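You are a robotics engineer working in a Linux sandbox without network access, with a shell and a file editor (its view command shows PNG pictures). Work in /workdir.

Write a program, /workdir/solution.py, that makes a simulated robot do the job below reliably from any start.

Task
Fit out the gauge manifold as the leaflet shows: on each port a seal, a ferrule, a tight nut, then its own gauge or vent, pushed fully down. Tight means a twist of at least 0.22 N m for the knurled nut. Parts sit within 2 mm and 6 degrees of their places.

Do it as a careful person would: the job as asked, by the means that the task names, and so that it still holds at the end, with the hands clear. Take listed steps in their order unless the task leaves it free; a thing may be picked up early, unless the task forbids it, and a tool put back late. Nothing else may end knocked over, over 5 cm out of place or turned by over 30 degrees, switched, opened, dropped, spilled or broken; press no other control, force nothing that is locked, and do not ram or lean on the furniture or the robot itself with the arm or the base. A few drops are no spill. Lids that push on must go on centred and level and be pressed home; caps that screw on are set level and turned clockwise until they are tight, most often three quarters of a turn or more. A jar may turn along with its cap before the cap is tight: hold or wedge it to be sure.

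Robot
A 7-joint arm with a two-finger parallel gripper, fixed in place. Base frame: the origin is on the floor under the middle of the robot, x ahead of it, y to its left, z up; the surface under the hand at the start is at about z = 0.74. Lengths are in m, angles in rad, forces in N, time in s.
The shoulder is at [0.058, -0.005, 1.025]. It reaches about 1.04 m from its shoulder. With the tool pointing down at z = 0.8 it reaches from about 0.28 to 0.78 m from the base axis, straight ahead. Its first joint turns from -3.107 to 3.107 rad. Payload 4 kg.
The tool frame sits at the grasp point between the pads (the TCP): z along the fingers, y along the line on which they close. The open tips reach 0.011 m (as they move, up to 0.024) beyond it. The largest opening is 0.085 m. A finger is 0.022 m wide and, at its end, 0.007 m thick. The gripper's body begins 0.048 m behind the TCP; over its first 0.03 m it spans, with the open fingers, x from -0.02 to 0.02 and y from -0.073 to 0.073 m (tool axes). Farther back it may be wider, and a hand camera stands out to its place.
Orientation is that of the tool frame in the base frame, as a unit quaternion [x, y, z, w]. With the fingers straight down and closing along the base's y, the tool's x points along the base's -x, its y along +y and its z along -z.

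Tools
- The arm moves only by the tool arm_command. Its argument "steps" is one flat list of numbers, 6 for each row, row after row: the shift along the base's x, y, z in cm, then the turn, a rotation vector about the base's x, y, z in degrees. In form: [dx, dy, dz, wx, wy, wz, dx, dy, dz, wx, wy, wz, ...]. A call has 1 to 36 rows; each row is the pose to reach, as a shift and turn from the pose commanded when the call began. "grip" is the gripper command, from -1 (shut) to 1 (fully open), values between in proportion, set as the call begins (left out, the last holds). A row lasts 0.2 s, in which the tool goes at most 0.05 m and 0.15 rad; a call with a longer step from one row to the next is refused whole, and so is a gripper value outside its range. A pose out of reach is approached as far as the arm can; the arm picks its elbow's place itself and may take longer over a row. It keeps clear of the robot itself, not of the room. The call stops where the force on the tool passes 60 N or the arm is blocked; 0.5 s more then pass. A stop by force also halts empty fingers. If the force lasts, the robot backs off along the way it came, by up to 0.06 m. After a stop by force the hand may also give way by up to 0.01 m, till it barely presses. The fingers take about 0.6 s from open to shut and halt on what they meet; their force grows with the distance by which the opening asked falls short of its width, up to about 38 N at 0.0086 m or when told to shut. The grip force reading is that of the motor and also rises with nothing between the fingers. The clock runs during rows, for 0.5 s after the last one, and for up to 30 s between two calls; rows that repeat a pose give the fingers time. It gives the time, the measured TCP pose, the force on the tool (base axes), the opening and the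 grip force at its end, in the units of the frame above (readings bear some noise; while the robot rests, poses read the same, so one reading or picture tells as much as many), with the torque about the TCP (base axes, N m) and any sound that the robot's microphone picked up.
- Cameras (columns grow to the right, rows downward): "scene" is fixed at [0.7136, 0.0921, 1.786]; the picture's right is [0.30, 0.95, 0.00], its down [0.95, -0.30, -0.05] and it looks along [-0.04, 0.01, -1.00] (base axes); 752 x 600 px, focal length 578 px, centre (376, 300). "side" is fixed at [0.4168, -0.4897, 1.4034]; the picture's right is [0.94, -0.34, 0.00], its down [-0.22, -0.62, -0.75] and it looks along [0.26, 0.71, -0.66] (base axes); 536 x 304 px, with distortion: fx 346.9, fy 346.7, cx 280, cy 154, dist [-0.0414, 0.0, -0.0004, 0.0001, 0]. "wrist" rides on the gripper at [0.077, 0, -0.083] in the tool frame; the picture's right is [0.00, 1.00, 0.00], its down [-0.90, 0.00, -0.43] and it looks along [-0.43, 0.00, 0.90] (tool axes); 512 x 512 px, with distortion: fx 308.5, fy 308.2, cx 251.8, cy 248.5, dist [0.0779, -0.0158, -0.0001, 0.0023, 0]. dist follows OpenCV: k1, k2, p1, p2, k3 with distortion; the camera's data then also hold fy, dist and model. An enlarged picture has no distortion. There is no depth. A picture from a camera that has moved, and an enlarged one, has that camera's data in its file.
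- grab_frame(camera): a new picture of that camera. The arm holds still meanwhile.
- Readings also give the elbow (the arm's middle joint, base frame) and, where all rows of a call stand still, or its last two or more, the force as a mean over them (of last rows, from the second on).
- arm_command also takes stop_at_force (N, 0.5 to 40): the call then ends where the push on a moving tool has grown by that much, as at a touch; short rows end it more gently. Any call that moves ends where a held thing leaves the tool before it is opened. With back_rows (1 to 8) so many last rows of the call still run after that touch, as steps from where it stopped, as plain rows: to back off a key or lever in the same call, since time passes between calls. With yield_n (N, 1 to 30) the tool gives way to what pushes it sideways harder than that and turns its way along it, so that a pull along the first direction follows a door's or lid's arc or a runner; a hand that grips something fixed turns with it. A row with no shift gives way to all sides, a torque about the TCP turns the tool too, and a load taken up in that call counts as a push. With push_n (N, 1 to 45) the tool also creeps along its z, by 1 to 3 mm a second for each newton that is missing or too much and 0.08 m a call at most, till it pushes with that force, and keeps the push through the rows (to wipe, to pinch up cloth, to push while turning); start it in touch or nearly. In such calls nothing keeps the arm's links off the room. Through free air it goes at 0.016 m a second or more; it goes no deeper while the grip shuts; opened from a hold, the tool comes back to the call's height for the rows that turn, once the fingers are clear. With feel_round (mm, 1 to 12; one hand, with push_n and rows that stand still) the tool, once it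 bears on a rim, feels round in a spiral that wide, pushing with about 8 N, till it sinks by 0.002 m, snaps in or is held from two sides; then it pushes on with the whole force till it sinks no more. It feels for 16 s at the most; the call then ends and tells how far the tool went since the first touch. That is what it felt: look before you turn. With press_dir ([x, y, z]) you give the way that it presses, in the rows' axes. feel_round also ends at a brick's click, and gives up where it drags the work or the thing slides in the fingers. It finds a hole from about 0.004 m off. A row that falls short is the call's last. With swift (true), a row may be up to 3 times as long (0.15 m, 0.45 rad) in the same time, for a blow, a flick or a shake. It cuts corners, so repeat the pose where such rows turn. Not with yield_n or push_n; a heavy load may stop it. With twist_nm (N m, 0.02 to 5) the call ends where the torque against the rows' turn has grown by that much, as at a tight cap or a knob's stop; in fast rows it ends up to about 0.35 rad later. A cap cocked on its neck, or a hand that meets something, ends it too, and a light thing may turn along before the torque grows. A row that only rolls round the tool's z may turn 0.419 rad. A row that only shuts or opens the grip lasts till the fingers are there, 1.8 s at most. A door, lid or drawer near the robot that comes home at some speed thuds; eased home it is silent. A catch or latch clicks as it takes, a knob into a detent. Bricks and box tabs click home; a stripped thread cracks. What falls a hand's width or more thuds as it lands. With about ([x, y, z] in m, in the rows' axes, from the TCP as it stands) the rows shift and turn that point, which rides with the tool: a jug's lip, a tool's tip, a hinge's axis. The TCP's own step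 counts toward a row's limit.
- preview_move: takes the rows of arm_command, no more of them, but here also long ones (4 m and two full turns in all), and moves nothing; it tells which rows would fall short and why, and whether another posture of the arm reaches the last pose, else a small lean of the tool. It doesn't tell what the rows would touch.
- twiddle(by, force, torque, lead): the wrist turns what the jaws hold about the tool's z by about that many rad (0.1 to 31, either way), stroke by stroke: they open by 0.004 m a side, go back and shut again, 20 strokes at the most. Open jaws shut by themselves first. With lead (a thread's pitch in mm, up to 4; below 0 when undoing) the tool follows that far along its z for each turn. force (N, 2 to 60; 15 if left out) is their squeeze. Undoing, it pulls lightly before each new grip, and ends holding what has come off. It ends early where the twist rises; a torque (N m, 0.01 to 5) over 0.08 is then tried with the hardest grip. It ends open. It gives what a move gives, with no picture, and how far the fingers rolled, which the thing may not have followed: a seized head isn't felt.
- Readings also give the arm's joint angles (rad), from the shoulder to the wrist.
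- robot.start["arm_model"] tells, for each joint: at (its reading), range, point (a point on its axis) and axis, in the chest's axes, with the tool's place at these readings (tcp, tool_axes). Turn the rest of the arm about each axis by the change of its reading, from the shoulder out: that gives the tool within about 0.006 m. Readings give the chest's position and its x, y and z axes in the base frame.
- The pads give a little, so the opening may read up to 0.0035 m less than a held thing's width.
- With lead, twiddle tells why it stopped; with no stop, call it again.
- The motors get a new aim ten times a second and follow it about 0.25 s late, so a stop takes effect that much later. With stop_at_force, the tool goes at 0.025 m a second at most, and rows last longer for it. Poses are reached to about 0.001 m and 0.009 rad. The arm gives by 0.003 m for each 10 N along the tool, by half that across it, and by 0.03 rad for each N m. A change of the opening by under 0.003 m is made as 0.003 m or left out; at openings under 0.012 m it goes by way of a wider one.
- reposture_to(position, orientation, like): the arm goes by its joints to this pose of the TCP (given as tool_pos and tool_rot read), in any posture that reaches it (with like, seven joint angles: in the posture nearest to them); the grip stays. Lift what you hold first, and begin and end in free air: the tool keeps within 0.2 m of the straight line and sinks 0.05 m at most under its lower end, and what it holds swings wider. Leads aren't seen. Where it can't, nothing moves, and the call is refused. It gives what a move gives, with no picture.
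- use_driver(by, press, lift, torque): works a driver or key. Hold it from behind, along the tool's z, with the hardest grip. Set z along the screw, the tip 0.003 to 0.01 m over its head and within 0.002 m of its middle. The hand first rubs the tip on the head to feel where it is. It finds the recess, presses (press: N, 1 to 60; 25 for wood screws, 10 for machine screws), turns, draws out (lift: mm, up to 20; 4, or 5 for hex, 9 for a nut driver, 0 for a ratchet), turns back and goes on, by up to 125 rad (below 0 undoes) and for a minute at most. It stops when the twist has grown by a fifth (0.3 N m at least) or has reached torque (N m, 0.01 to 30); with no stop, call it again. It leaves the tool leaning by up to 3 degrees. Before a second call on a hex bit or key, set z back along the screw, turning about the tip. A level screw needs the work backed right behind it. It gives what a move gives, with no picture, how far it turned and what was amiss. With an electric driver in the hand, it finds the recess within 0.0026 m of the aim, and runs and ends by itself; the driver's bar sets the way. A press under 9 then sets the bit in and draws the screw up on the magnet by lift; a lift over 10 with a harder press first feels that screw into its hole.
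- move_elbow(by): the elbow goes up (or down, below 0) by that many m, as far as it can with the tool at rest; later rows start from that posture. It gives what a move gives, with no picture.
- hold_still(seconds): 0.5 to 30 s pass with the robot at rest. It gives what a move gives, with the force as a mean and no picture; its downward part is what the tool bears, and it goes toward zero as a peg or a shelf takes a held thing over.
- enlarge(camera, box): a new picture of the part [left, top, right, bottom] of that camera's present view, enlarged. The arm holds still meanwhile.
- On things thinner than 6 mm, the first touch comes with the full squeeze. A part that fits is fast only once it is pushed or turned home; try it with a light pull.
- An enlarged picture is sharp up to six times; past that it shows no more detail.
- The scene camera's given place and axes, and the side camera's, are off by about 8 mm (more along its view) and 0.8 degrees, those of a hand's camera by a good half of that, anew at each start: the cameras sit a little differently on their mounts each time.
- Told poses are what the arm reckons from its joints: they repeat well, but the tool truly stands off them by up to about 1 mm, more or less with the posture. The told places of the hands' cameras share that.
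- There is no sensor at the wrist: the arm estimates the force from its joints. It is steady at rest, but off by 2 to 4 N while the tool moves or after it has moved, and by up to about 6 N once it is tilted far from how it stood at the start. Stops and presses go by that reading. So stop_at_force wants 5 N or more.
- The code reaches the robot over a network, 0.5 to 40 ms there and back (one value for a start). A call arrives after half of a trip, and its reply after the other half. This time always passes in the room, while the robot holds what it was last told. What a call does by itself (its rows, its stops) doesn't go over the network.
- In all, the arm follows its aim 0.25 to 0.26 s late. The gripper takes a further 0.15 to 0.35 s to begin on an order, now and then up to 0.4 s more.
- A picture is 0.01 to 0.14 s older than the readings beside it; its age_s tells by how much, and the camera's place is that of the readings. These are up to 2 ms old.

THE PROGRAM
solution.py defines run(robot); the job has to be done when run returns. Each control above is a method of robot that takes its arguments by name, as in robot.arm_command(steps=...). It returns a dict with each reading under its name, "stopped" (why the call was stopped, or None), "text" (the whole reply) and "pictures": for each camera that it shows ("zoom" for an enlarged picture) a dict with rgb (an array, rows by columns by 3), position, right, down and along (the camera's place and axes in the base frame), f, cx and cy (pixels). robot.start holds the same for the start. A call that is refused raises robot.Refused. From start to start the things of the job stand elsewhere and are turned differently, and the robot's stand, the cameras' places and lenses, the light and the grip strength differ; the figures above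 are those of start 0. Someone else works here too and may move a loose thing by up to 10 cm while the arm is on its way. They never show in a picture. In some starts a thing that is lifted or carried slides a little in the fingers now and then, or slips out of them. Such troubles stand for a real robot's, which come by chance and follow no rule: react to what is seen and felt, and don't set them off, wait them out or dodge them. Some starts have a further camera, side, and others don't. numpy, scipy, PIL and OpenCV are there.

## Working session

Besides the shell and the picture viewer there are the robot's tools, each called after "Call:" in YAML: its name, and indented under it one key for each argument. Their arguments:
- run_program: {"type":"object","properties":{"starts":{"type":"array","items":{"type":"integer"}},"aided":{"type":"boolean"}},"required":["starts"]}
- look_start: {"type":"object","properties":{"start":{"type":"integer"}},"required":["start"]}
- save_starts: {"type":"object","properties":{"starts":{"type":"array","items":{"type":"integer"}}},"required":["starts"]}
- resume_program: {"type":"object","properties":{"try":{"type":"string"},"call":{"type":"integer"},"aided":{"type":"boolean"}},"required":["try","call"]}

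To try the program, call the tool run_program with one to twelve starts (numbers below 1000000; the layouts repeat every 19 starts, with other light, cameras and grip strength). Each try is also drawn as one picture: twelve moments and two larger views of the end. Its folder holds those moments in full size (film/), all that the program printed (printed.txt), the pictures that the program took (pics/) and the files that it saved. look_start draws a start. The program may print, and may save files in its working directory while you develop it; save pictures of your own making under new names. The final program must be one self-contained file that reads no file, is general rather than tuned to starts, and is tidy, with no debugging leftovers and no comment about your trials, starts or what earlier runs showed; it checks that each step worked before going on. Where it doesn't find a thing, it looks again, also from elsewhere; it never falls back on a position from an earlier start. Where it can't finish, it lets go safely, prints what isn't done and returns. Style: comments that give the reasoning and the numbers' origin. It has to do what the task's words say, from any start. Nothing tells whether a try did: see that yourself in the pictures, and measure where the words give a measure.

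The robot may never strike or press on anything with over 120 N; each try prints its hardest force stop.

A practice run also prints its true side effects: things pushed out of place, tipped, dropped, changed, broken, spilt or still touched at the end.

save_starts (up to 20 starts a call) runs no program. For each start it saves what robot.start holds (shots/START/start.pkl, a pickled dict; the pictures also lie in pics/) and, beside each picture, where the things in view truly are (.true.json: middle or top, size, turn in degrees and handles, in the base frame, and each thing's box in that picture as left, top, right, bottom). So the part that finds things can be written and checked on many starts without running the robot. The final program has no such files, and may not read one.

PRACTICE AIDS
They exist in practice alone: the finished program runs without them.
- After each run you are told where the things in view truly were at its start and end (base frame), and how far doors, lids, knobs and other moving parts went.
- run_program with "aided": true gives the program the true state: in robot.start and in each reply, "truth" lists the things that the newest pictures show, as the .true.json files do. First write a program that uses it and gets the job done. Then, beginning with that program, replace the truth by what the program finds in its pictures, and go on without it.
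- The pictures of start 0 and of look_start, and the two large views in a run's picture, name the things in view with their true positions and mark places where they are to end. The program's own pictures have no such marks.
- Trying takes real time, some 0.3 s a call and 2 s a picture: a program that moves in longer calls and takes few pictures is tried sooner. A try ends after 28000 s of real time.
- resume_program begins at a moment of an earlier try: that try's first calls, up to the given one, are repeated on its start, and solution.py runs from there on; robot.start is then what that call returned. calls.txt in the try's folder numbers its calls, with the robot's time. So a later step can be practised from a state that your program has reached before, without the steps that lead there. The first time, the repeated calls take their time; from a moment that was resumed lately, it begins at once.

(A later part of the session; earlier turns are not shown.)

```bash
cd /workdir && cat dev/src/e_plan.py dev/src/c_world.py
```

```text
# ---------------------------------------------------------------------------------- planning

CRUISE = 0.125                 # over the table; the tallest loose gauge stands 0.110
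# The fingers' angle to a part's axis, the likeliest first; from 90 on, they suit only what lies.
TILTS = np.array([0, 10, 20, -10, 30, -20, 40, -30, 50, 58, -40, 65, 72, -50, -58,
                  90, -90, -72, 105, -105, 120, -120, 135, -135]) * DEG
SPINS = np.arange(36) * 10 * DEG
STROKE_STEP = 5                # degrees
LIFTING_REACH = 0.87           # the shoulder can't lift the heaviest gauge from 0.92 m, and barely from 0.9


def shut_width(shape):
    """The opening with the part in the fingers. The rubber seal holds only as a slim oval."""
    return 12.8 * MM if shape is SEAL else 2 * shape.radius


def open_width(shape):
    return 2 * shape.radius + (8 if shape in RINGS else 16) * MM


def straight_rise(shape):
    """How far the hand goes straight up or down at a part: a gauge's stem is 35 mm in its port."""
    return (22 if shape in RINGS else 45) * MM


def hold_for(shape, tilt, higher=0.0):
    """The tool's pose in the part's frame, closing along its y; `higher` makes the grasp less deep."""
    R, tip = attitude(0, tilt), tip_length(shut_width(shape))
    if shape in GAUGES:   # 9 mm of pad beyond the axis leave the tips clear of the table under a lying one
        return Pose(UP * shape.grip_at - R[:, 2] * (tip - 9 * MM + higher), R)
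    # The pads' lowest corner stays over the port's rim, which the ferrule enters by 3 mm. The seal
    # flips out unless they reach down to its foot; much deeper, they would also grip its ridge.
    # Tilted, the corner moves in on the part's axis, so that the pads still bear from 1.5 mm over it.
    low = {SEAL: -2.2 if 0 < abs(tilt) < 35 * DEG else -0.8, FERRULE: 4, NUT: 3}[shape] * MM + higher
    slope, side = max(np.tan(abs(tilt)), 0.01), -1 if tilt < 0 else 1
    behind = np.clip(1.5 * (1 / slope - slope), -5, 11 * np.cos(tilt)) * MM
    return Pose(np.array([-side * behind, 0, low]) - R @ [-side * 11 * MM, 0, tip], R)


def loaded(width, shape=None, hold=None):
    """The hand's spheres together with points on what it holds, which may brush what it lay against."""
    points, radii = hand_spheres(width)
    load = np.empty((0, 3)) if shape is None else part_corners(shape, hold.inverse())
    return np.vstack([points, load]), np.append(radii, np.full(len(load), -2 * MM))


def lowest(pose, spheres):
    return (pose(spheres[0])[:, 2] - spheres[1]).min()


def raised(pose, spheres, floor, way=UP):
    """The pose, lifted that way till all is over `floor` and drawn in as far as the reach asks."""
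    pose = pose.shifted(way * max(0, floor - lowest(pose, spheres)) / way[2])
    wrist = wrist_of(pose)
    excess = gap(wrist, 0) - np.sqrt(max((STRETCH - 4 * MM) ** 2 - wrist[2] ** 2, 0.1))
    return pose.shifted(-max(excess, 0) * unit(wrist * [1, 1, 0]))


@dataclass
class Approach:
    """The way down to a grasp: from `hover` to `above`, and then straight to `goal`."""
    cost: float
    hover: Pose
    above: Pose
    goal: Pose


def best_approach(bench, thing, hold, ignore, start):
    """Spins the hand round a part; gives the approach with the most room, or None."""
    shape, at = thing.shape, thing.pose
    empty, full = hand_spheres(open_width(shape)), loaded(shut_width(shape), shape, hold)
    on_ridge = shape is SEAL and not thing.askew and bench.on_board(at.p) and at.p[2] > bench.table + RIDGE_TOP / 2
    options, paths = [], []
    for spin in SPINS + (bench.board.yaw - at.yaw if on_ridge else 0):
        goal = at * Pose.level(np.zeros(3), spin) * hold
        # The fingers point downwards and close on a level line; round a lying gauge they may lean, for reach.
        lean = abs(goal.R[2, 1])
        if (goal.axis[2] > -0.25 or lean > (0.1 if shape in RINGS else 0.55)
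                or lowest(goal, empty) < bench.table - 0.3 * MM or strain(goal) == np.inf):
            continue
        # A seal is best taken across its ridge; any other way, the tips bear on the ridge.
        on_top = on_ridge and abs(goal.R[:, 1] @ bench.board.R[:, 0]) > 0.1
        if on_top and lowest(goal, empty) < at.p[2] - 0.3 * MM:
            continue
        # What is too heavy to lift out there slides in along the table till it comes off.
        excess = max(0, gap(goal.p, SHOULDER) - LIFTING_REACH) if shape is COLD_CATHODE else 0
        drawn = goal.shifted(-excess * unit(goal.axis * [1, 1, 0])) if excess else goal
        above = drawn.shifted(UP * straight_rise(shape))
        # Rising partly backwards keeps the part in the camera's view.
        hover = raised(above, full, max(bench.table + CRUISE, at.p[2] + 0.06), unit(UP - goal.axis))
        cost = max(strain(pose) for pose in (goal, above, hover))
        if cost < np.inf:
            slant, detour = np.arccos(min(1, -goal.axis[2])), Rotation.from_matrix(hover.R @ start.R.T).magnitude()
            cost += 0.6 * slant + 0.4 * slant**2 + 0.05 * detour + 3 * lean + 0.7 * on_top
            cost += 3 * thing.steep * abs(np.sin(spin))
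            options.append(Approach(cost, hover, above, goal))
            path = [straight(above, hover, share) for share in np.linspace(0, 1, 5)]
            paths.append([np.vstack([a(empty[0]), b(full[0])]) for a, b in zip([goal] + path, [above] + path)])
            if shape is COLD_CATHODE:
                slid = [straight(goal, drawn, k / 6) if excess else above for k in range(1, 6)]
                paths[-1] += [np.vstack([pose(empty[0]), pose(full[0])]) for pose in slid]
            if thing.askew:   # the fingers must not shut on what it lies on
                paths[-1].append(np.vstack([goal(hand_spheres(shut_width(shape))[0]), above(full[0])]))
    if not options:
        return None
    ignore = [*ignore, bench.board] if on_ridge else ignore
    rooms = bench.clearance(np.array(paths), np.append(empty[1], full[1]), ignore).min(1)
    for option, room in zip(options, rooms):
        option.cost += 3 * max(0, 1 - room / (12 * MM)) ** 2
        option.room = room #DEV
    return min((o for o, room in zip(options, rooms) if room > 0.5 * MM), key=lambda o: o.cost, default=None)


@dataclass
class Plan:
    cost: float
    thing: Thing
    pick: Approach


def best_plan(bench, things, seat, ignore, start):
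    """Which of these things to take, and how, so that it can be set down at `seat`."""
    best, shape = None, things[0].shape
    # Beside a bracket, a ring can still be taken by its upper part; a lying gauge leaves more room to lean.
    heights = {SEAL: [0], FERRULE: (0, 2.8), NUT: (0, 4.5, 10)}.get(shape, [0] if things[0].upright else (0, 4.5))
    for higher, tilt in lattice(np.array(heights) * MM, TILTS):
        cost = 0.6 * max(0, -tilt) + 2.5 * higher / min(shape.height, NUT.height)   # tilted back, the camera sees less
        hold = hold_for(shape, tilt, higher)
        for thing in things:
            if best and best.cost < cost + 0.6 * abs(tilt) * (thing.upright + (seat.axis[2] > 0.7)):   # it can't win
                continue
            pick = best_approach(bench, thing, hold, [thing, *ignore], start)
            if pick is None or (best and best.cost < cost + pick.cost):
                continue
            put = best_approach(bench, Thing(shape, seat), hold, [thing, *ignore], pick.goal)
            total = put and cost + pick.cost + put.cost + 0.3 * gap(pick.hover.p, start.p)
            if put and (best is None or total < best.cost):
                best = Plan(total, thing, pick)
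                best.put, best.tilt, best.higher = put, tilt, higher #DEV
    return best


def best_drag(bench, thing):
    """How the shut fingers can draw a ring towards more room: their approach and the shift, or None.
    Level tips only slide over a ring, so they hook one corner into its hole, and pull the way they lean."""
    spheres, shape, foot = hand_spheres(0), thing.shape, thing.pose.p
    shifts, shares = np.vstack([circle(0.025, n=12), circle(0.04, n=12)]), np.linspace(0, 1, 5)[:, None]
    rooms = bench.clearance((foot + UP * MM + shifts[:, None] * shares)[..., None, :], shape.radius, [thing])
    ways = [(shift, min(room[-1], 0.03)) for shift, room in zip(shifts, rooms)
            if room.min() > min(0, room[0]) - MM and bench.may_hold_part(foot + 2 * shift, on_bar=True)]
    options = []
    for yaw, tilt, roll in lattice(np.arange(0, 360, 15), [22, -22, 45, -45], [0, 40, -40]) * DEG:
        R = attitude(yaw, tilt) @ turn(EAST * roll)
        lean = -unit(R[:, 2] * [1, 1, 0])
        corner = np.append(-np.sign(R[2, :2].round(3)) * [11 * MM, 7 * MM], tip_length(0))
        goal = Pose(foot + UP * max(0, shape.height - 5 * MM) + lean * 2 * MM - R @ corner, R)
        above = goal.shifted(UP * straight_rise(shape))
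        hover = raised(above, spheres, bench.table + CRUISE, unit(UP - goal.axis))
        for shift, free in ways if strain(hover) < np.inf and lowest(goal, spheres) > bench.table - MM else ():
            path = [pose.shifted(by) for pose in (goal, above) for by in (0 * shift, shift / 2, shift)]
            cost = max(strain(pose) for pose in path) if unit(shift) @ lean > 0 else np.inf
            if cost < np.inf:
                path += [raised(path[-1], spheres, bench.table + height) for height in (0.05, 0.08, 0.11)]
                points = np.array([pose(spheres[0]) for pose in [*path, straight(above, hover, 0.5), hover]])
                room = min(bench.clearance(points, spheres[1], [thing, bench.leaflet]).min(),
                           bench.clearance(points, spheres[1], [thing]).min() + 8 * MM)   # the leaflet has 9 to spare
                cost += 3 * max(0, 1 - room / (12 * MM)) ** 2 - unit(shift) @ lean - 100 * free
                options += [(Approach(cost, hover, above, goal), shift)] if room > 0.5 * MM else []
                if room > 0.5 * MM: options[-1][0].room = np.array([room * 1000, free * 1000, yaw / DEG, tilt / DEG, roll / DEG]) #DEV
    return min(options, key=lambda option: option[0].cost, default=None)


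def nut_stroke(bench, foot, ignore):
    """The tool's poses along the longest clockwise stroke for which there is room."""
    points, radii = hand_spheres(open_width(NUT))
    best = []
    for tilt in np.array([0, 8, 16, 25]) * DEG:
        poses = [Pose.level(foot, bearing(foot) + spin) * hold_for(NUT, tilt)
                 for spin in np.arange(120, -121, -STROKE_STEP) * DEG]
        rooms = bench.clearance(np.array([pose(points) for pose in poses]), radii, ignore)
        stroke = []
        for pose, room in zip(poses, rooms):
            stroke = stroke + [pose] if room > 5 * MM and strain(pose.shifted(UP * straight_rise(NUT))) < np.inf else []
            best = max(best, stroke, key=len)
        if len(best) > 18:
            return best
    return best if len(best) > 9 else None

# ------------------------------------------------------------------------------------- bench

def block(pose, centre, half, top, rounding=0.0, owner=None):
    """An obstacle as seen from above: a rectangle with rounded corners, solid from `top` down.
    `centre` and `half` (mm) are in the frame `pose`; `top` (mm) is over its origin."""
    x, y, _ = pose(np.append(centre, 0) * MM)
    return (x, y, pose.yaw, half[0] * MM, half[1] * MM, rounding * MM, pose.p[2] + top * MM), owner


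def box_corners(pose, low, high):
    return pose(lattice(*zip(low, high)) * MM)


def part_corners(shape, pose):
    return pose(np.vstack([circle(r + MM, z, 12) for r, z in shape.outline]))


class Bench:
    """What is known of the table: the furniture, the loose parts and what each port holds."""

    def __init__(self, manifold):
        self.manifold = manifold
        self.ports = list(manifold(PORT_FEET))
        self.rack = self.board = self.leaflet = None
        self.spots = np.empty((0, 3))   # places on the mat, in easy reach, where a part could be set aside
        self.things = []
        self.fitted = [[] for _ in PORT_FEET]

    @property
    def table(self):
        return self.manifold.p[2]

    def loose(self, shape):
        return [thing for thing in self.things if thing.shape is shape]

    def wanted(self, shape):
        """How many parts of this kind are not yet on the manifold."""
        return (len(self.ports) if shape in RINGS else 1) - sum(shape in f for f in self.fitted)

    def missing(self):
        """The kind of each part that is neither on the manifold nor known to lie somewhere."""
        return [shape for shape in GAUGES + RINGS for _ in range(self.wanted(shape) - len(self.loose(shape)))]

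    def part_blocks(self, thing):
        """Gauges stand on thin stems and fall at a touch, so they get 3 mm more room."""
        shape, pose = thing.shape, thing.pose
        size, tall = shape.radius / MM, shape.height / MM
        if shape in RINGS:
            return [block(pose, (0, 0), (0, 0), 2 * size if thing.askew else tall, size, thing)]
        if thing.upright:
            shoulder = max(z for r, z in shape.outline if r > 0.012) / MM
            return [block(pose, (0, 0), (0, 0), shoulder + 3, size + 3, thing),
                    block(pose, (0, 0), (0, 0), tall + 3, 10, thing)]
        along = Pose.level([*pose.p[:2], self.table], heading(pose.axis))
        return [block(along, (21, 0), (21, 10), size + 11, 1, thing),
                block(along, ((tall + 42) / 2, 0), ((tall - 42) / 2, size), 2 * size, 1, thing)]

    def blocks(self):
        """All obstacles, each with the loose thing or the port that it belongs to, if any."""
        m = self.manifold
        found = [block(m, (0, 0), (155, 22.5), BAR_TOP / MM), block(m, (-169, 0), (14, 22.5), 56)]
        for x in (-99, 99):   # the brackets, and their bolt heads
            found += [block(m, (x, 0), (16, 64), 6), block(m, (x, 0), (0, 53), 12, 6)]
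        for i, (foot, fitted) in enumerate(zip(self.ports, self.fitted)):
            at, top = Pose.level(foot), (35, 20.5) if NUT in fitted else (27 if FERRULE in fitted else 20, 17)
            found.append(block(at, (0, 0), (0, 0), *top, owner=i))
            found += [b for shape in fitted if shape in GAUGES
                      for b in ((row, i) for row, _ in self.part_blocks(Thing(shape, at)))]
        if self.rack:
            found.append(block(self.rack, (0, 0), (65, 65), 32, 2))
        if self.board:
            found.append(block(self.board, (0, 0), (55, 55), 6, 1))
            found += [block(self.board, (0, y), (46, 6), 15, owner=self.board) for y in (-30, 30)]
        if self.leaflet:   # its slope as a flight of steps, with 12 mm to spare: it stands loose
            for y, z in np.linspace(0, 300, 16)[1:, None] * LEAFLET_SLOPE[1:]:
                found.append(block(self.leaflet, (0, y + 15), (215, 22), z + 5, 12, self.leaflet))
        return found + [b for thing in self.things for b in self.part_blocks(thing)]

    def clearance(self, points, radii=0.0, ignore=()):
        """The least distance of spheres (..., n, 3) from the obstacles; below 0 they overlap."""
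        rows = np.array([row for row, owner in self.blocks() if owner is None or owner not in ignore], np.float32)
        points = points.astype(np.float32)
        least = np.full(points.shape[:-2], np.inf)
        low, high = (f(points.reshape(-1, 3), 0) for f in (np.min, np.max))
        for x, y, yaw, half_x, half_y, rounding, top in rows:
            size = np.hypot(half_x, half_y) + rounding + np.max(radii) + 0.03
            if top < low[2] - np.max(radii) - 0.03 or np.any(np.maximum(low[:2] - (x, y), (x, y) - high[:2]) > size):
                continue
            dx, dy = points[..., 0] - x, points[..., 1] - y
            u = np.abs(dx * np.cos(yaw) + dy * np.sin(yaw)) - half_x
            v = np.abs(dy * np.cos(yaw) - dx * np.sin(yaw)) - half_y
            side = np.hypot(np.maximum(u, 0), np.maximum(v, 0)) + np.minimum(np.maximum(u, v), 0) - rounding
            over = points[..., 2] - top
            distance = np.hypot(np.maximum(side, 0), np.maximum(over, 0)) + np.minimum(np.maximum(side, over), 0)
            least = np.minimum(least, (distance - radii).min(-1))
        return least

    def in_sight(self, thing, eye):
        """Whether most of the part's top shows from there."""
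        rim = thing.pose(circle(thing.shape.radius, thing.shape.height, 12))
        lines = rim[:, None] + (eye - rim)[:, None] * np.linspace(0.03, 1, 40)[:, None]
        return np.mean(self.clearance(lines, ignore=[thing]) > 0) > 0.8

    def may_hold_part(self, point, on_bar=False):
        """On or hard by the mat, off the manifold and this side of the leaflet."""
        x, y, _ = self.manifold.local(point)
        over_bar = -0.19 < x < 0.16 and abs(y) < 0.028
        if abs(x) > MAT_END + 0.05 or not -0.35 < y < MAT_FRONT + 0.03 or (over_bar and not on_bar):
            return False
        if self.leaflet is None:
            return True
        x, y, _ = self.leaflet.local(point)
        return y < 0 or (abs(x) > 0.22 and y < 0.12)

    def free_seats(self, shape, lying=False):
        """The roomiest places for setting a part aside; lying, for each of four ways that it may point."""
        chosen, level = [], self.table + MM * (shape is SEAL)   # the tips stand out under a seal
        for way in np.array([180, 90, -90, 0]) * DEG if lying else [None]:
            seats = [resting(shape, spot, level, bearing(spot) + way if lying else None) for spot in self.spots]
            rooms = self.clearance(np.array([part_corners(shape, seat) for seat in seats])) if seats else []
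            apart = []
            for i in np.argsort(rooms)[::-1]:
                if rooms[i] > 15 * MM and all(gap(seats[i].p, other.p) > 0.07 for other in apart):
                    apart.append(seats[i])
            chosen += enumerate(apart[:4])
        return [seat for _, seat in sorted(chosen, key=lambda ranked: ranked[0])]

    def cover_furniture(self, view, like=None):
        """Covers all of it, or only what could pass for that kind of ring."""
        grey = like in (None, NUT)
        view.cover(box_corners(self.manifold, (-184, -21, 14), (-166, 21, 56)))
        for foot, fitted in zip(self.ports, self.fitted):
            if grey or like in fitted:
                radius, top = (21, 31) if grey else (16, 27)
                view.cover(foot + np.vstack([circle(radius * MM, z * MM, 12) for z in (10, top)]))
            for shape in set(fitted) & set(GAUGES):
                view.cover(part_corners(shape, Pose.level(foot)))
        if grey:
            view.cover(box_corners(self.manifold, (-184, -23, 0), (156, 23, 55)))
        if grey and self.rack:
            view.cover(box_corners(self.rack, (-67, -67, 0), (67, 67, 31)))
        if like is NUT:
            for x, y in lattice([-99, 99], [-1, 1]):
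                view.cover(box_corners(self.manifold, (x - 17, y * 24, 0), (x + 17, y * 65, 8)))
            if self.board:
                view.cover(box_corners(self.board, (-57, -57, 0), (57, 57, 7)))
        if self.leaflet:
            face = self.leaflet(on_leaflet(frame_points(215, 152, 0, 10)))
            face = face[view.camera.local(face)[:, 2] > 0.02]
            if len(face):
                view.cover(face)

    def on_board(self, point):
        return self.board is not None and np.abs(self.board.local(point)[:2]).max() < 0.05

    def spot(self, view):
        """The loose parts in a picture."""
        found = []
        view.cover(box_corners(self.manifold, (-184, -21, 14), (-168, 21, 55)))   # the cap is as yellow as the vent
        for shape in GAUGES:
            if self.wanted(shape):
                pose, score = find_gauge(view, shape, self.table, self.may_hold_part)
                # A gauge scores 0.63 to 0.9, and a ferrule up to 0.6 as the vent's knob.
                if score > (0.68 if shape is VENT else 0.55) and view.amid_mat(pose.p):
                    found.append(Thing(shape, pose, score))
        self.cover_furniture(view)
        for thing in found:
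            view.cover(part_corners(thing.shape, thing.pose))
        centre = view.on_plane(np.array(view.rgb.shape[1::-1]) / 2, self.table)
        reach = min(0.55, np.linalg.norm(centre - view.camera.p) * max(view.rgb.shape) / 2 / view.f * 1.2)
        # Nuts stand out best, and a ferrule's shadow can pass for a seal: hence order and limits.
        for shape, least in ((NUT, 0.8), (FERRULE, 0.55), (SEAL, 0.8)):
            if not self.wanted(shape):
                continue
            rings = [ring for ring in find_rings(view, shape, self.table, centre, reach, least)
                     if not self.on_board(ring[1]) and view.amid_mat(ring[1])]
            if shape is SEAL:   # holes and shadows are dark rings too, so it has to lie on bare mat
                rings = [ring for ring in rings if view.share(MAT, ring[1] + circle(0.02)).mean() > 0.4]
                if self.board:
                    rings += [ring for ring in find_rings(view, shape, self.table + RIDGE_TOP, self.board.p, 0.06, 0.6)
                              if self.on_board(ring[1])]
            found += [Thing(shape, Pose.level(foot), score) for score, foot in rings
                      if view.overlooks(foot) and self.may_hold_part(foot)
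                      and all(gap(foot, other.middle) > 0.02 for other in found if other.shape in RINGS)]
        # A seal beside the ridges, or on top of a nut, is not at the height that it was taken to be.
        for seal in (thing for thing in found if thing.shape is SEAL):
            if self.on_board(seal.middle):
                seal.askew = abs(abs(self.board.local(seal.middle)[1]) - RIDGE_Y) > 8 * MM
            else:
                seal.askew = any(other.shape is NUT and gap(seal.middle, other.middle) < 0.03 for other in found)
        return found

    def glimpses(self, view):
        """Missing gauges whose paint shows in a picture that has been taken in, as if they stood there."""
        return [Thing(shape, resting(shape, view.on_plane(view.pixels(point), self.table + shape.grip_at), self.table))
                for shape in GAUGES if shape in self.missing()
                for point in view.blobs(PAINT[shape], self.table + shape.radius, 150e-6)
                if self.may_hold_part(point) and view.amid_mat(point)
                and all(gap(point, thing.middle) > 0.02 for thing in self.things)]

    def strays(self, view, shape):
        """Patches of a ring's colour and size in an enlargement that nothing known accounts for."""
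        self.cover_furniture(view, like=shape)
        for thing in self.things:
            if shape is not SEAL or thing.shape in (SEAL, THERMAL):   # red in the shade is brown
                view.cover(part_corners(thing.shape, thing.pose))
        found, sloping = [], [self.leaflet, *(thing for thing in self.things if thing.askew or thing.shape in GAUGES)]
        for pixel, *sides in ring_patches(view, shape):
            # It rests on the first level top that the line of sight meets.
            line = np.linspace(view.camera.p, view.on_plane(pixel, self.table), 300)
            z = line[np.append(self.clearance(line[:-1, None], ignore=sloping) < 0, True).argmax(), 2]
            middle = view.on_plane(pixel, z + shape.radius / 2)
            halves = [view.on_plane(pixel + side, middle[2]) - middle for side in sides]
            short, long = sorted(halves, key=np.linalg.norm)
            narrow, wide = np.linalg.norm([short, long], axis=1)
            right_size = abs(wide / shape.radius - 1) < 0.24 and narrow > 0.3 * shape.height
            on_mat = shape is not NUT or view.share(MAT, middle + circle(0.03)).mean() > 0.3   # much else is grey
            if right_size and on_mat and self.may_hold_part(middle, on_bar=True):
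                pose = Pose.level([*middle[:2], z], heading(long))
                found.append(Thing(shape, pose, askew=True, steep=narrow < 0.8 * wide))
        log('strays', shape.name, [(t.pose.p, round(t.pose.yaw / DEG), t.steep) for t in found]) #DEV
        return found

    def update(self, view):
        """Takes in a picture. A part is struck off only where bare mat or board shows in its place."""
        self.rack = self.rack and follow_square(view, RACK_LOOK, self.rack)
        self.board = self.board and follow_square(view, BOARD_LOOK, self.board)
        found = self.spot(view)
        gone = [old for old in self.things if view.overlooks(old.middle) and view.share(
            WHITE if self.on_board(old.middle) else MAT,
            old.pose(circle(0.85 * old.shape.radius, old.shape.grip_at, 16))).mean() > 0.85]
        doubted = [old for old in self.things if old.askew]
        self.things = [thing for thing in self.things if thing not in gone]
        for new in found:
            new.askew |= any(old.shape is new.shape and gap(new.middle, old.middle) < 0.02 for old in doubted)
            twins = [old for old in self.loose(new.shape) if new.shape in GAUGES or gap(new.middle, old.middle) < 0.02]
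            for old in twins:
                if gap(new.middle, old.middle) < 0.02 and new.upright == old.upright:
                    new.score = max(new.score, old.score)
            if all(new.score > 0.9 * old.score for old in twins):
                self.things = [thing for thing in self.things if thing not in twins] + [new]
        for old in gone:   # a ring that has not turned up elsewhere may be standing there on its side
            if old.shape in RINGS and old.shape in self.missing():
                self.things.append(replace(old, askew=True))
        log('things', ' '.join('%s%s(%.3f %.3f %.2f)' % (t.shape.name[:7], '_ASKEW' if t.askew else '' if t.upright else '_LYING', *t.middle[:2], t.score) for t in self.things)) #DEV
```

```bash
cd /workdir && cat dev/pm2.py; python3 dev/pm2.py 077_start207:224,228 077_start209:345,358 077_start212:180; ls runs/077_start207 | head -20
```

```text
import sys,cv2,numpy as np,glob
ims=[]
for a in sys.argv[1:]:
    run,ns=a.split(':')
    for n in ns.split(','):
        n=int(n); fs=sorted(glob.glob(f'/workdir/runs/{run}/p*_zoom.jpg')); have={int(f.split('/')[-1][1:].split('_')[0]):f for f in fs}
        if not have:
            calls=[int(l.split()[0]) for l in open(f'/workdir/runs/{run}/calls.txt') if 'enlarge' in l]
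            have=dict(zip(calls,sorted(glob.glob(f'/workdir/runs/{run}/pics/*_zoom.png'),key=lambda f:int(f.split('/')[-1].split('_')[0]))))
        m=max(k for k in have if k<=n)
        im=cv2.resize(cv2.imread(have[m]),(400,400)); cv2.putText(im,'%s:%d'%(run.split('start')[1],m),(8,26),0,0.8,(0,0,255),2); ims.append(im)
while len(ims)%4: ims.append(np.zeros_like(ims[0]))
cv2.imwrite('/workdir/v/a.png',np.vstack([np.hstack(ims[i:i+4]) for i in range(0,len(ims),4)]))
calls.txt
d0043.jpg
d0048.jpg
d0049.jpg
d0056.jpg
d0060.jpg
d0065.jpg
d0066.jpg
d0073.jpg
d0077.jpg
d0082.jpg
d0083.jpg
d0090.jpg
d0094.jpg
d0099.jpg
d0100.jpg
d0107.jpg
d0111.jpg
d0124.jpg
d0138.jpg
```

View /workdir/v/a.png

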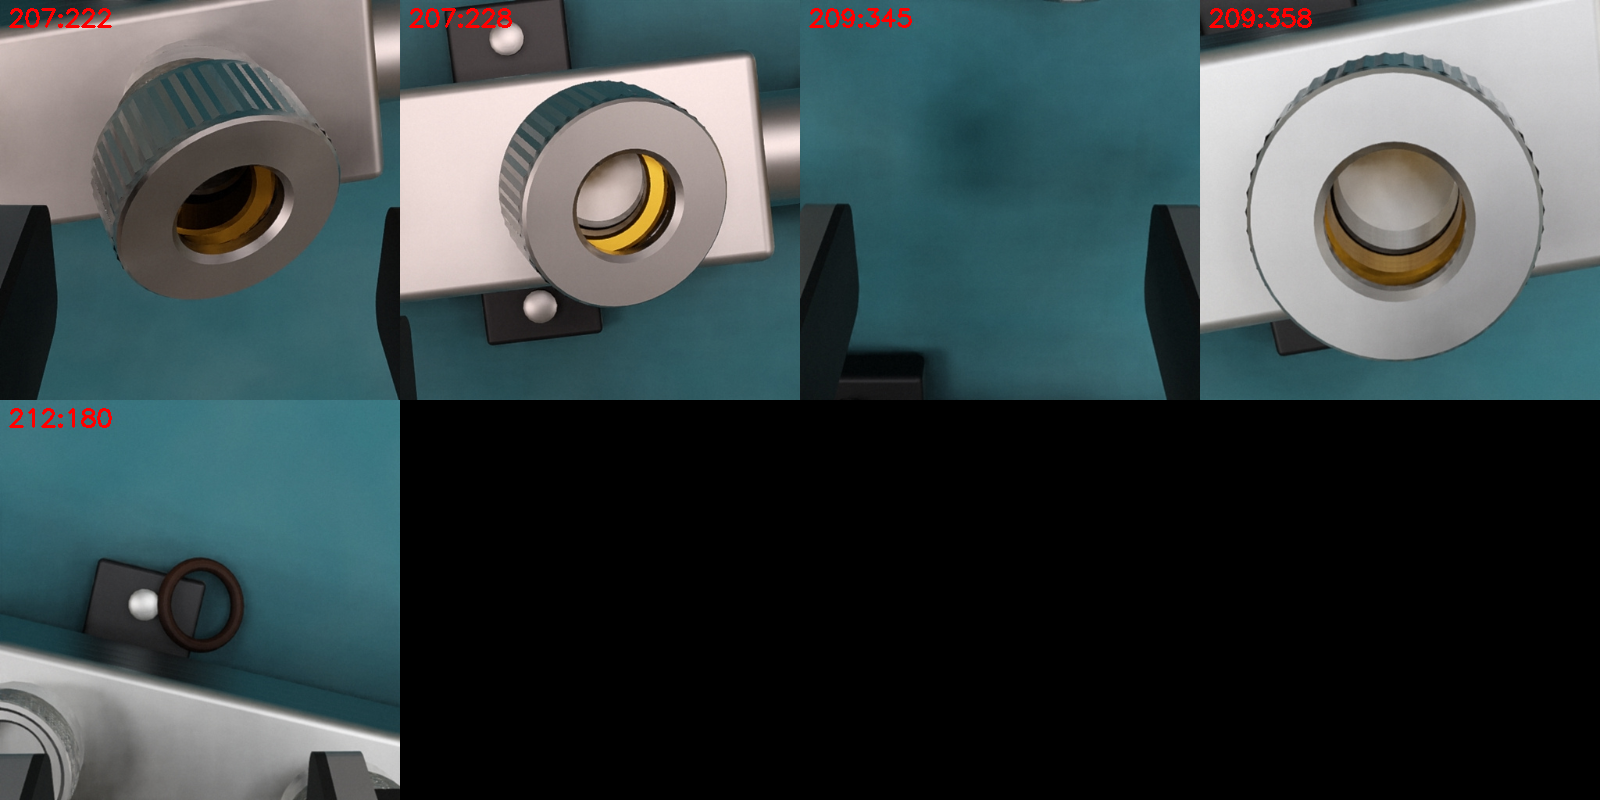

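```bash
cd /workdir && cat dev/lg.sh; dev/lg.sh 077_start209 325 400 | cut -c1-260 | head -70
```

```text
#!/bin/bash
# lg.sh RUN a b [width]
awk -v a=$2 -v b=$3 '{n=substr($1,2,length($1)-2)+0; if(n>=a&&n<=b) print}' /workdir/runs/$1/log.txt | grep -v "\] travel\|\] things\|\] stroke" | cut -c1-${4:-200}
[327] inspect ferrule [0.1375 0.2    0.    ]
[327] ===== nut 0
[327] plan nut [0.583  0.0831 0.7492] tilt 0 higher 0 room 15.65 21.3 cost 0.08673
[329] plan nut [0.5818 0.0826 0.7492] tilt 0 higher 0 room 16.89 21.3 cost 0.008996
[331] measure nut [0.5811 0.0819 0.7402] [-0.6406 -0.6719  0.    ] 2.71 
[331] polarity 2.71 1.008
[332] descend [ 0.1873 -0.4845 -0.7721] [ 0.3 -0.1 -1.1] 
[333] grip 0.0408 22.3 [ 0.2  0.1 -1.1]
[335] TEST DROP nut 0.9928 [0.6845 0.0394 0.8953]
[338] TROUBLE test drop
[341] plan nut [0.7771 0.0269 0.7492] tilt 0 higher 0 room 16.87 21.52 cost 0.05935
[343] plan nut [0.7775 0.0267 0.7492] tilt 0 higher 0 room 17.21 21.52 cost 0.0005849
[345] measure nut [0.7741 0.0231 0.7402] [-3.3594 -3.5625  0.    ] 0.05834 
[345] TROUBLE the nut does not lie as it seemed to
[348] plan nut [ 0.5759 -0.1393  0.7492] tilt 0 higher 0 room 59.64 21.34 cost 0.08736
[350] plan nut [ 0.5757 -0.1378  0.7492] tilt 0 higher 0 room 59.97 21.34 cost 0.00503
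[352] measure nut [ 0.5751 -0.1383  0.7402] [-0.5938 -0.5313  0.    ] 2.989 
[352] polarity 2.989 1.239
[353] descend [ 0.3192  0.0454 -0.5721] [-0.4  0.8  0.5] 
[354] grip 0.0408 17.4 [0.7 0.1 1. ]
[357] hold nut w 0.0408 [-0.24  0.36 -0.04] 2.578 | [ 0.68  0.36 -0.74] pitch -1.094 2.587 tilt -0.2383 TRUE [-0.1 -0.4  0.1] tilt 0
[358] port 0 port [ 1.75   -1.7625  0.    ] 0.5545
[360] descend [ 0.2234  0.3103 20.6587] [-0.2  0.5  1.1] stopped in row 3: the force on the tool changed by as much as was asked; the commanded pose now lies on the row's line, as far along as the too
[360] short 17.66
[361] feel [-2.1766  0.4103 12.2587] stopped in row 2: it sank and bears again, or is held from two sides; the commanded pose is now the measured one
[361] TROUBLE the nut does not go in
[364] hold nut w 0.0403 [0.66 0.62 5.62] 2.715 | [1.27 0.6  5.21] pitch -0.7812 2.728 tilt -0.3327 TRUE [ 0.8 -0.6  5.1] tilt 0
[365] port 0 port [1.925 1.95  0.   ] 0.6364
[367] descend [ 0.5255 -0.2257 21.2789] [1.3 0.  0.1] stopped in row 4: the force on the tool changed by as much as was asked; the commanded pose now lies on the row's line, as far along as the tool g
[367] short 18.28
[368] feel [-2.2745 -0.0257 17.8789] stopped in row 2: it sank and bears again, or is held from two sides; the commanded pose is now the measured one
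[368] TROUBLE the nut does not go in
[371] hold nut w 0.0403 [-0.19  1.05  0.42] 2.924 | [ 0.45  1.06 -0.09] pitch -0.7031 2.916 tilt -0.2292 TRUE [ 0.7 -0.2  0.5] tilt 0
[373] descend [ 0.5817 -0.6366 -0.1045] [0.8 0.2 1.1] 
[378] plan nut [0.4863 0.1583 0.7492] tilt 0 higher 0 room 87.34 21.3 cost 0.09793
[380] plan nut [0.4873 0.1585 0.7492] tilt 0 higher 0 room 86.66 21.3 cost 0.05521
[382] measure nut [0.4862 0.1579 0.7402] [-1.125  -0.5469  0.    ] 2.76 
[382] polarity 2.76 1.013
[383] descend [ 0.4327 -0.1106  0.1279] [-0.1  0.   0.6] 
[384] grip 0.0408 18.3 [0.2 0.3 0.5]
[387] hold nut w 0.0408 [-0.02  0.43  0.14] 2.42 | [ 0.37  0.41 -0.15] pitch -0.5469 2.424 tilt 0.2256 TRUE [-0.2  0.  -0.1] tilt 0
[388] port 0 port [1.7 1.6 0. ] 0.5405
[390] descend [-0.0365  0.104  21.0441] [0.3 0.4 0.8] stopped in row 5: the force on the tool changed by as much as was asked; the commanded pose now lies on the row's line, as far along as the tool g
[390] short 18.04
[391] feel [-1.9365 -0.496  13.5441] None
[391] TROUBLE the nut does not go in
[392] off [-1.6032  0.4161 -4.9559]
[394] hold nut w 0.0403 [1.06 0.87 4.71] 2.358 | [1.69 0.85 4.25] pitch -0.7031 2.378 tilt 0.1327 TRUE [1.  0.3 3.9] tilt 0
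[395] port 0 port [2.0125 1.0125 0.    ] 0.5388
[397] descend [ 0.824  -0.1752 21.4496] [-0.5  2.1  1. ] stopped in row 4: the force on the tool changed by as much as was asked; the commanded pose now lies on the row's line, as far along as the too
[397] short 18.45
[398] feel [ 0.024  -0.4752 12.6496] stopped in row 2: it sank and bears again, or is held from two sides; the commanded pose is now the measured one
[398] TROUBLE the nut does not go in
```

```bash
cd /workdir && dev/lg.sh 077_start207 208 262 230 | head -60; echo ------; dev/lg.sh 077_start212 170 215 230 | head -50
```

```text
[208] grip 0.0403 27.3 [0. 1. 2.]
[210] TEST DROP nut 0.988 [ 0.5853 -0.0633  0.8952]
[213] TROUBLE test drop
[218] inspect nut [-1.2188 -2.9437  0.    ]
[218] polarity 1.574 1.103
[218] plan nut [ 0.5841 -0.0633  0.8263] tilt 0 higher 0 room 25.24 21.34 cost 0.02557
[220] plan nut [ 0.5841 -0.0633  0.8263] tilt 0 higher 0 room 25.24 21.34 cost 0.0008864
[222] measure nut [ 0.589  -0.0644  0.8173] [ 4.875  -1.1406  0.    ] 0.6657 
[222] TROUBLE the nut does not lie as it seemed to
[227] strays nut []
[228] polarity 1.938 1.299
[228] righting nut [ 0.5841 -0.0633  0.8173] steep False flip False rise 0 [0. 0. 0.] tilt 0 0 seat [ 0.4251 -0.2401  0.7403] 1.703
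[228] righting nut [ 0.5841 -0.0633  0.8173] steep False flip False rise 0 [0. 0. 0.] tilt 0 0 seat [0.4258 0.2599 0.7403] 1.703
[228] righting nut [ 0.5841 -0.0633  0.8173] steep False flip False rise 0 [0.007 0.    0.   ] tilt 0 0 seat [ 0.4251 -0.2401  0.7403] 2.658
[228] righting nut [ 0.5841 -0.0633  0.8173] steep False flip False rise 0 [0.007 0.    0.   ] tilt 0 0 seat [0.4258 0.2599 0.7403] 2.658
[228] righting nut [ 0.5841 -0.0633  0.8173] steep False flip False rise 2 [0. 0. 0.] tilt 0 0.01 seat [ 0.4251 -0.2401  0.7403] 1.204
[231] descend [-0.1223  0.1543  0.1271] [-0.7  1.4  2.3] 
[232] pinch FAILED 0
[233] pinch 0.0497 0.1 [-1.4  3.   1.2]
[236] strays nut []
[237] polarity 1.94 1.395
[237] righting nut [ 0.5841 -0.0633  0.8173] steep False flip False rise 0 [0. 0. 0.] tilt 0 0 seat [ 0.4251 -0.2401  0.7403] 1.703
[237] righting nut [ 0.5841 -0.0633  0.8173] steep False flip False rise 0 [0. 0. 0.] tilt 0 0 seat [0.4258 0.2599 0.7403] 1.703
[237] righting nut [ 0.5841 -0.0633  0.8173] steep False flip False rise 0 [0.007 0.    0.   ] tilt 0 0 seat [ 0.4251 -0.2401  0.7403] 2.658
[237] righting nut [ 0.5841 -0.0633  0.8173] steep False flip False rise 0 [0.007 0.    0.   ] tilt 0 0 seat [0.4258 0.2599 0.7403] 2.658
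[237] righting nut [ 0.5841 -0.0633  0.8173] steep False flip False rise 2 [0. 0. 0.] tilt 0 0.01 seat [ 0.4251 -0.2401  0.7403] 1.204
[240] descend [ 0.0777 -0.0457 -0.3729] [-1.3  0.7  1.7] 
[241] pinch FAILED 0
[242] pinch 0.0486 0 [-0.9  0.8  0.9]
[245] strays nut []
[246] polarity 2.003 1.455
[246] righting nut [ 0.5841 -0.0633  0.8173] steep False flip False rise 0 [0. 0. 0.] tilt 0 0 seat [ 0.4251 -0.2401  0.7403] 1.703
[246] righting nut [ 0.5841 -0.0633  0.8173] steep False flip False rise 0 [0. 0. 0.] tilt 0 0 seat [0.4258 0.2599 0.7403] 1.703
[246] righting nut [ 0.5841 -0.0633  0.8173] steep False flip False rise 0 [0.007 0.    0.   ] tilt 0 0 seat [ 0.4251 -0.2401  0.7403] 2.658
[246] righting nut [ 0.5841 -0.0633  0.8173] steep False flip False rise 0 [0.007 0.    0.   ] tilt 0 0 seat [0.4258 0.2599 0.7403] 2.658
[246] righting nut [ 0.5841 -0.0633  0.8173] steep False flip False rise 2 [0. 0. 0.] tilt 0 0.01 seat [ 0.4251 -0.2401  0.7403] 1.204
[249] descend [-0.3223  0.2543 -0.0729] [-0.5  1.4  1.9] 
[250] pinch FAILED 0
[251] pinch 0.0486 0.1 [-1.7  1.4  0.3]
[254] strays nut []
[255] polarity 2.084 1.424
[255] righting nut [ 0.5841 -0.0633  0.8173] steep False flip False rise 0 [0. 0. 0.] tilt 0 0 seat [ 0.4251 -0.2401  0.7403] 1.703
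[255] righting nut [ 0.5841 -0.0633  0.8173] steep False flip False rise 0 [0. 0. 0.] tilt 0 0 seat [0.4258 0.2599 0.7403] 1.703
[255] righting nut [ 0.5841 -0.0633  0.8173] steep False flip False rise 0 [0.007 0.    0.   ] tilt 0 0 seat [ 0.4251 -0.2401  0.7403] 2.658
[255] righting nut [ 0.5841 -0.0633  0.8173] steep False flip False rise 0 [0.007 0.    0.   ] tilt 0 0 seat [0.4258 0.2599 0.7403] 2.658
[255] righting nut [ 0.5841 -0.0633  0.8173] steep False flip False rise 2 [0. 0. 0.] tilt 0 0.01 seat [ 0.4251 -0.2401  0.7403] 1.204
[258] descend [ 0.0777 -0.1457  0.1271] [-0.9  2.2  2.3] 
[259] pinch FAILED 0
[260] pinch 0.0486 0.1 [-1.7  1.9  1.4]
------
[171] strays seal []
[171] strays seal []
[171] strays seal []
[171] strays seal []
[171] strays seal []
[171] strays seal []
[178] strays seal []
[178] strays seal []
[178] strays seal []
[178] strays seal []
[178] strays seal []
[178] strays seal [(array([ 0.6162, -0.3359,  0.7462]), -21, np.True_)]
[178] search [] [('seal', array([ 0.6162, -0.3359,  0.7482]))]
[180] strays seal [(array([ 0.6146, -0.3395,  0.7461]), 148, np.False_)]
[180] righting seal [ 0.6146 -0.3395  0.7461] steep False flip False rise 8 [-0. -0.  0.] tilt 0 0 seat [ 0.5974 -0.0178  0.7414] 6.61
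[180] righting seal [ 0.6146 -0.3395  0.7461] steep False flip False rise 8 [-0. -0.  0.] tilt 0 0 seat [ 0.5691 -0.1875  0.7414] 6.61
[180] righting seal [ 0.6146 -0.3395  0.7461] steep False flip False rise 8 [-0.0061 -0.0035  0.    ] tilt -10 0 seat [ 0.5974 -0.0178  0.7414] 7.812
[180] righting seal [ 0.6146 -0.3395  0.7461] steep False flip False rise 8 [-0.0061 -0.0035  0.    ] tilt -10 0 seat [ 0.5691 -0.1875  0.7414] 7.812
[180] righting seal [ 0.6146 -0.3395  0.7461] steep False flip False rise 10 [-0. -0.  0.] tilt 0 0 seat [ 0.5974 -0.0178  0.7414] 7.211
[180] righting seal [ 0.6146 -0.3395  0.7461] steep False flip False rise 10 [-0. -0.  0.] tilt 0 0 seat [ 0.5691 -0.1875  0.7414] 7.211
[180] righting seal [ 0.6146 -0.3395  0.7461] steep False flip False rise 10 [-0.0061 -0.0035  0.    ] tilt -10 0 seat [ 0.5974 -0.0178  0.7414] 8.812
[180] righting seal [ 0.6146 -0.3395  0.7461] steep False flip False rise 10 [-0.0061 -0.0035  0.    ] tilt -10 0 seat [ 0.5691 -0.1875  0.7414] 8.812
[180] righting seal [ 0.6146 -0.3395  0.7461] steep False flip False rise 12 [-0. -0.  0.] tilt 0 0 seat [ 0.5974 -0.0178  0.7414] 7.774
[180] righting seal [ 0.6146 -0.3395  0.7461] steep False flip False rise 12 [-0. -0.  0.] tilt 0 0 seat [ 0.5691 -0.1875  0.7414] 7.774
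[183] descend [ 0.437   0.168  -0.0817] [ 1.5 -0.7  0.1] 
[184] pinch FAILED 0
[185] pinch 0.036 0.1 [ 0.9  0.1 -0.5]
[188] strays seal [(array([ 0.6007, -0.355 ,  0.7404]), -122, np.False_)]
[188] righting seal [ 0.6007 -0.355   0.7404] steep False flip False rise 6 [-0. -0.  0.] tilt 0 0 seat [ 0.5974 -0.0178  0.7414] 5.744
[188] righting seal [ 0.6007 -0.355   0.7404] steep False flip False rise 6 [-0. -0.  0.] tilt 0 0 seat [ 0.5691 -0.1875  0.7414] 5.744
[188] righting seal [ 0.6007 -0.355   0.7404] steep False flip False rise 6 [-0.    -0.007  0.   ] tilt 0 0 seat [ 0.5974 -0.0178  0.7414] 6.74
[188] righting seal [ 0.6007 -0.355   0.7404] steep False flip False rise 6 [-0.    -0.007  0.   ] tilt 0 0 seat [ 0.5691 -0.1875  0.7414] 6.74
[188] righting seal [ 0.6007 -0.355   0.7404] steep False flip False rise 8 [-0. -0.  0.] tilt 0 0 seat [ 0.5974 -0.0178  0.7414] 6.009
[188] righting seal [ 0.6007 -0.355   0.7404] steep False flip False rise 8 [-0. -0.  0.] tilt 0 0 seat [ 0.5691 -0.1875  0.7414] 6.009
[188] righting seal [ 0.6007 -0.355   0.7404] steep False flip False rise 8 [-0.    -0.007  0.   ] tilt 0 0 seat [ 0.5974 -0.0178  0.7414] 6.874
[188] righting seal [ 0.6007 -0.355   0.7404] steep False flip False rise 8 [-0.    -0.007  0.   ] tilt 0 0 seat [ 0.5691 -0.1875  0.7414] 6.874
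[188] righting seal [ 0.6007 -0.355   0.7404] steep False flip False rise 10 [-0. -0.  0.] tilt 0 0 seat [ 0.5974 -0.0178  0.7414] 7.009
[188] righting seal [ 0.6007 -0.355   0.7404] steep False flip False rise 10 [-0. -0.  0.] tilt 0 0 seat [ 0.5691 -0.1875  0.7414] 7.009
[191] descend [-0.2402  0.0347  5.1429] [ 0.3 -0.3  0. ] stopped in row 14: the force on the tool changed by as much as was asked; the commanded pose now lies on the row's line, as far along as the tool got
[192] pinch FAILED 0
[193] pinch 0.036 0 [ 0.2 -1.2 -1. ]
[196] strays seal [(array([ 0.6005, -0.3555,  0.7404]), 146, np.False_)]
[196] righting seal [ 0.6005 -0.3555  0.7404] steep False flip False rise 6 [-0. -0.  0.] tilt 0 0 seat [ 0.5974 -0.0178  0.7414] 5.745
[196] righting seal [ 0.6005 -0.3555  0.7404] steep False flip False rise 6 [-0. -0.  0.] tilt 0 0 seat [ 0.5691 -0.1875  0.7414] 5.745
[196] righting seal [ 0.6005 -0.3555  0.7404] steep False flip False rise 6 [-0.    -0.007  0.   ] tilt 0 0 seat [ 0.5974 -0.0178  0.7414] 6.74
[196] righting seal [ 0.6005 -0.3555  0.7404] steep False flip False rise 6 [-0.    -0.007  0.   ] tilt 0 0 seat [ 0.5691 -0.1875  0.7414] 6.74
[196] righting seal [ 0.6005 -0.3555  0.7404] steep False flip False rise 8 [-0. -0.  0.] tilt 0 0 seat [ 0.5974 -0.0178  0.7414] 5.875
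[196] righting seal [ 0.6005 -0.3555  0.7404] steep False flip False rise 8 [-0. -0.  0.] tilt 0 0 seat [ 0.5691 -0.1875  0.7414] 5.875
[196] righting seal [ 0.6005 -0.3555  0.7404] steep False flip False rise 8 [-0.    -0.007  0.   ] tilt 0 0 seat [ 0.5974 -0.0178  0.7414] 6.875
[196] righting seal [ 0.6005 -0.3555  0.7404] steep False flip False rise 8 [-0.    -0.007  0.   ] tilt 0 0 seat [ 0.5691 -0.1875  0.7414] 6.875
```

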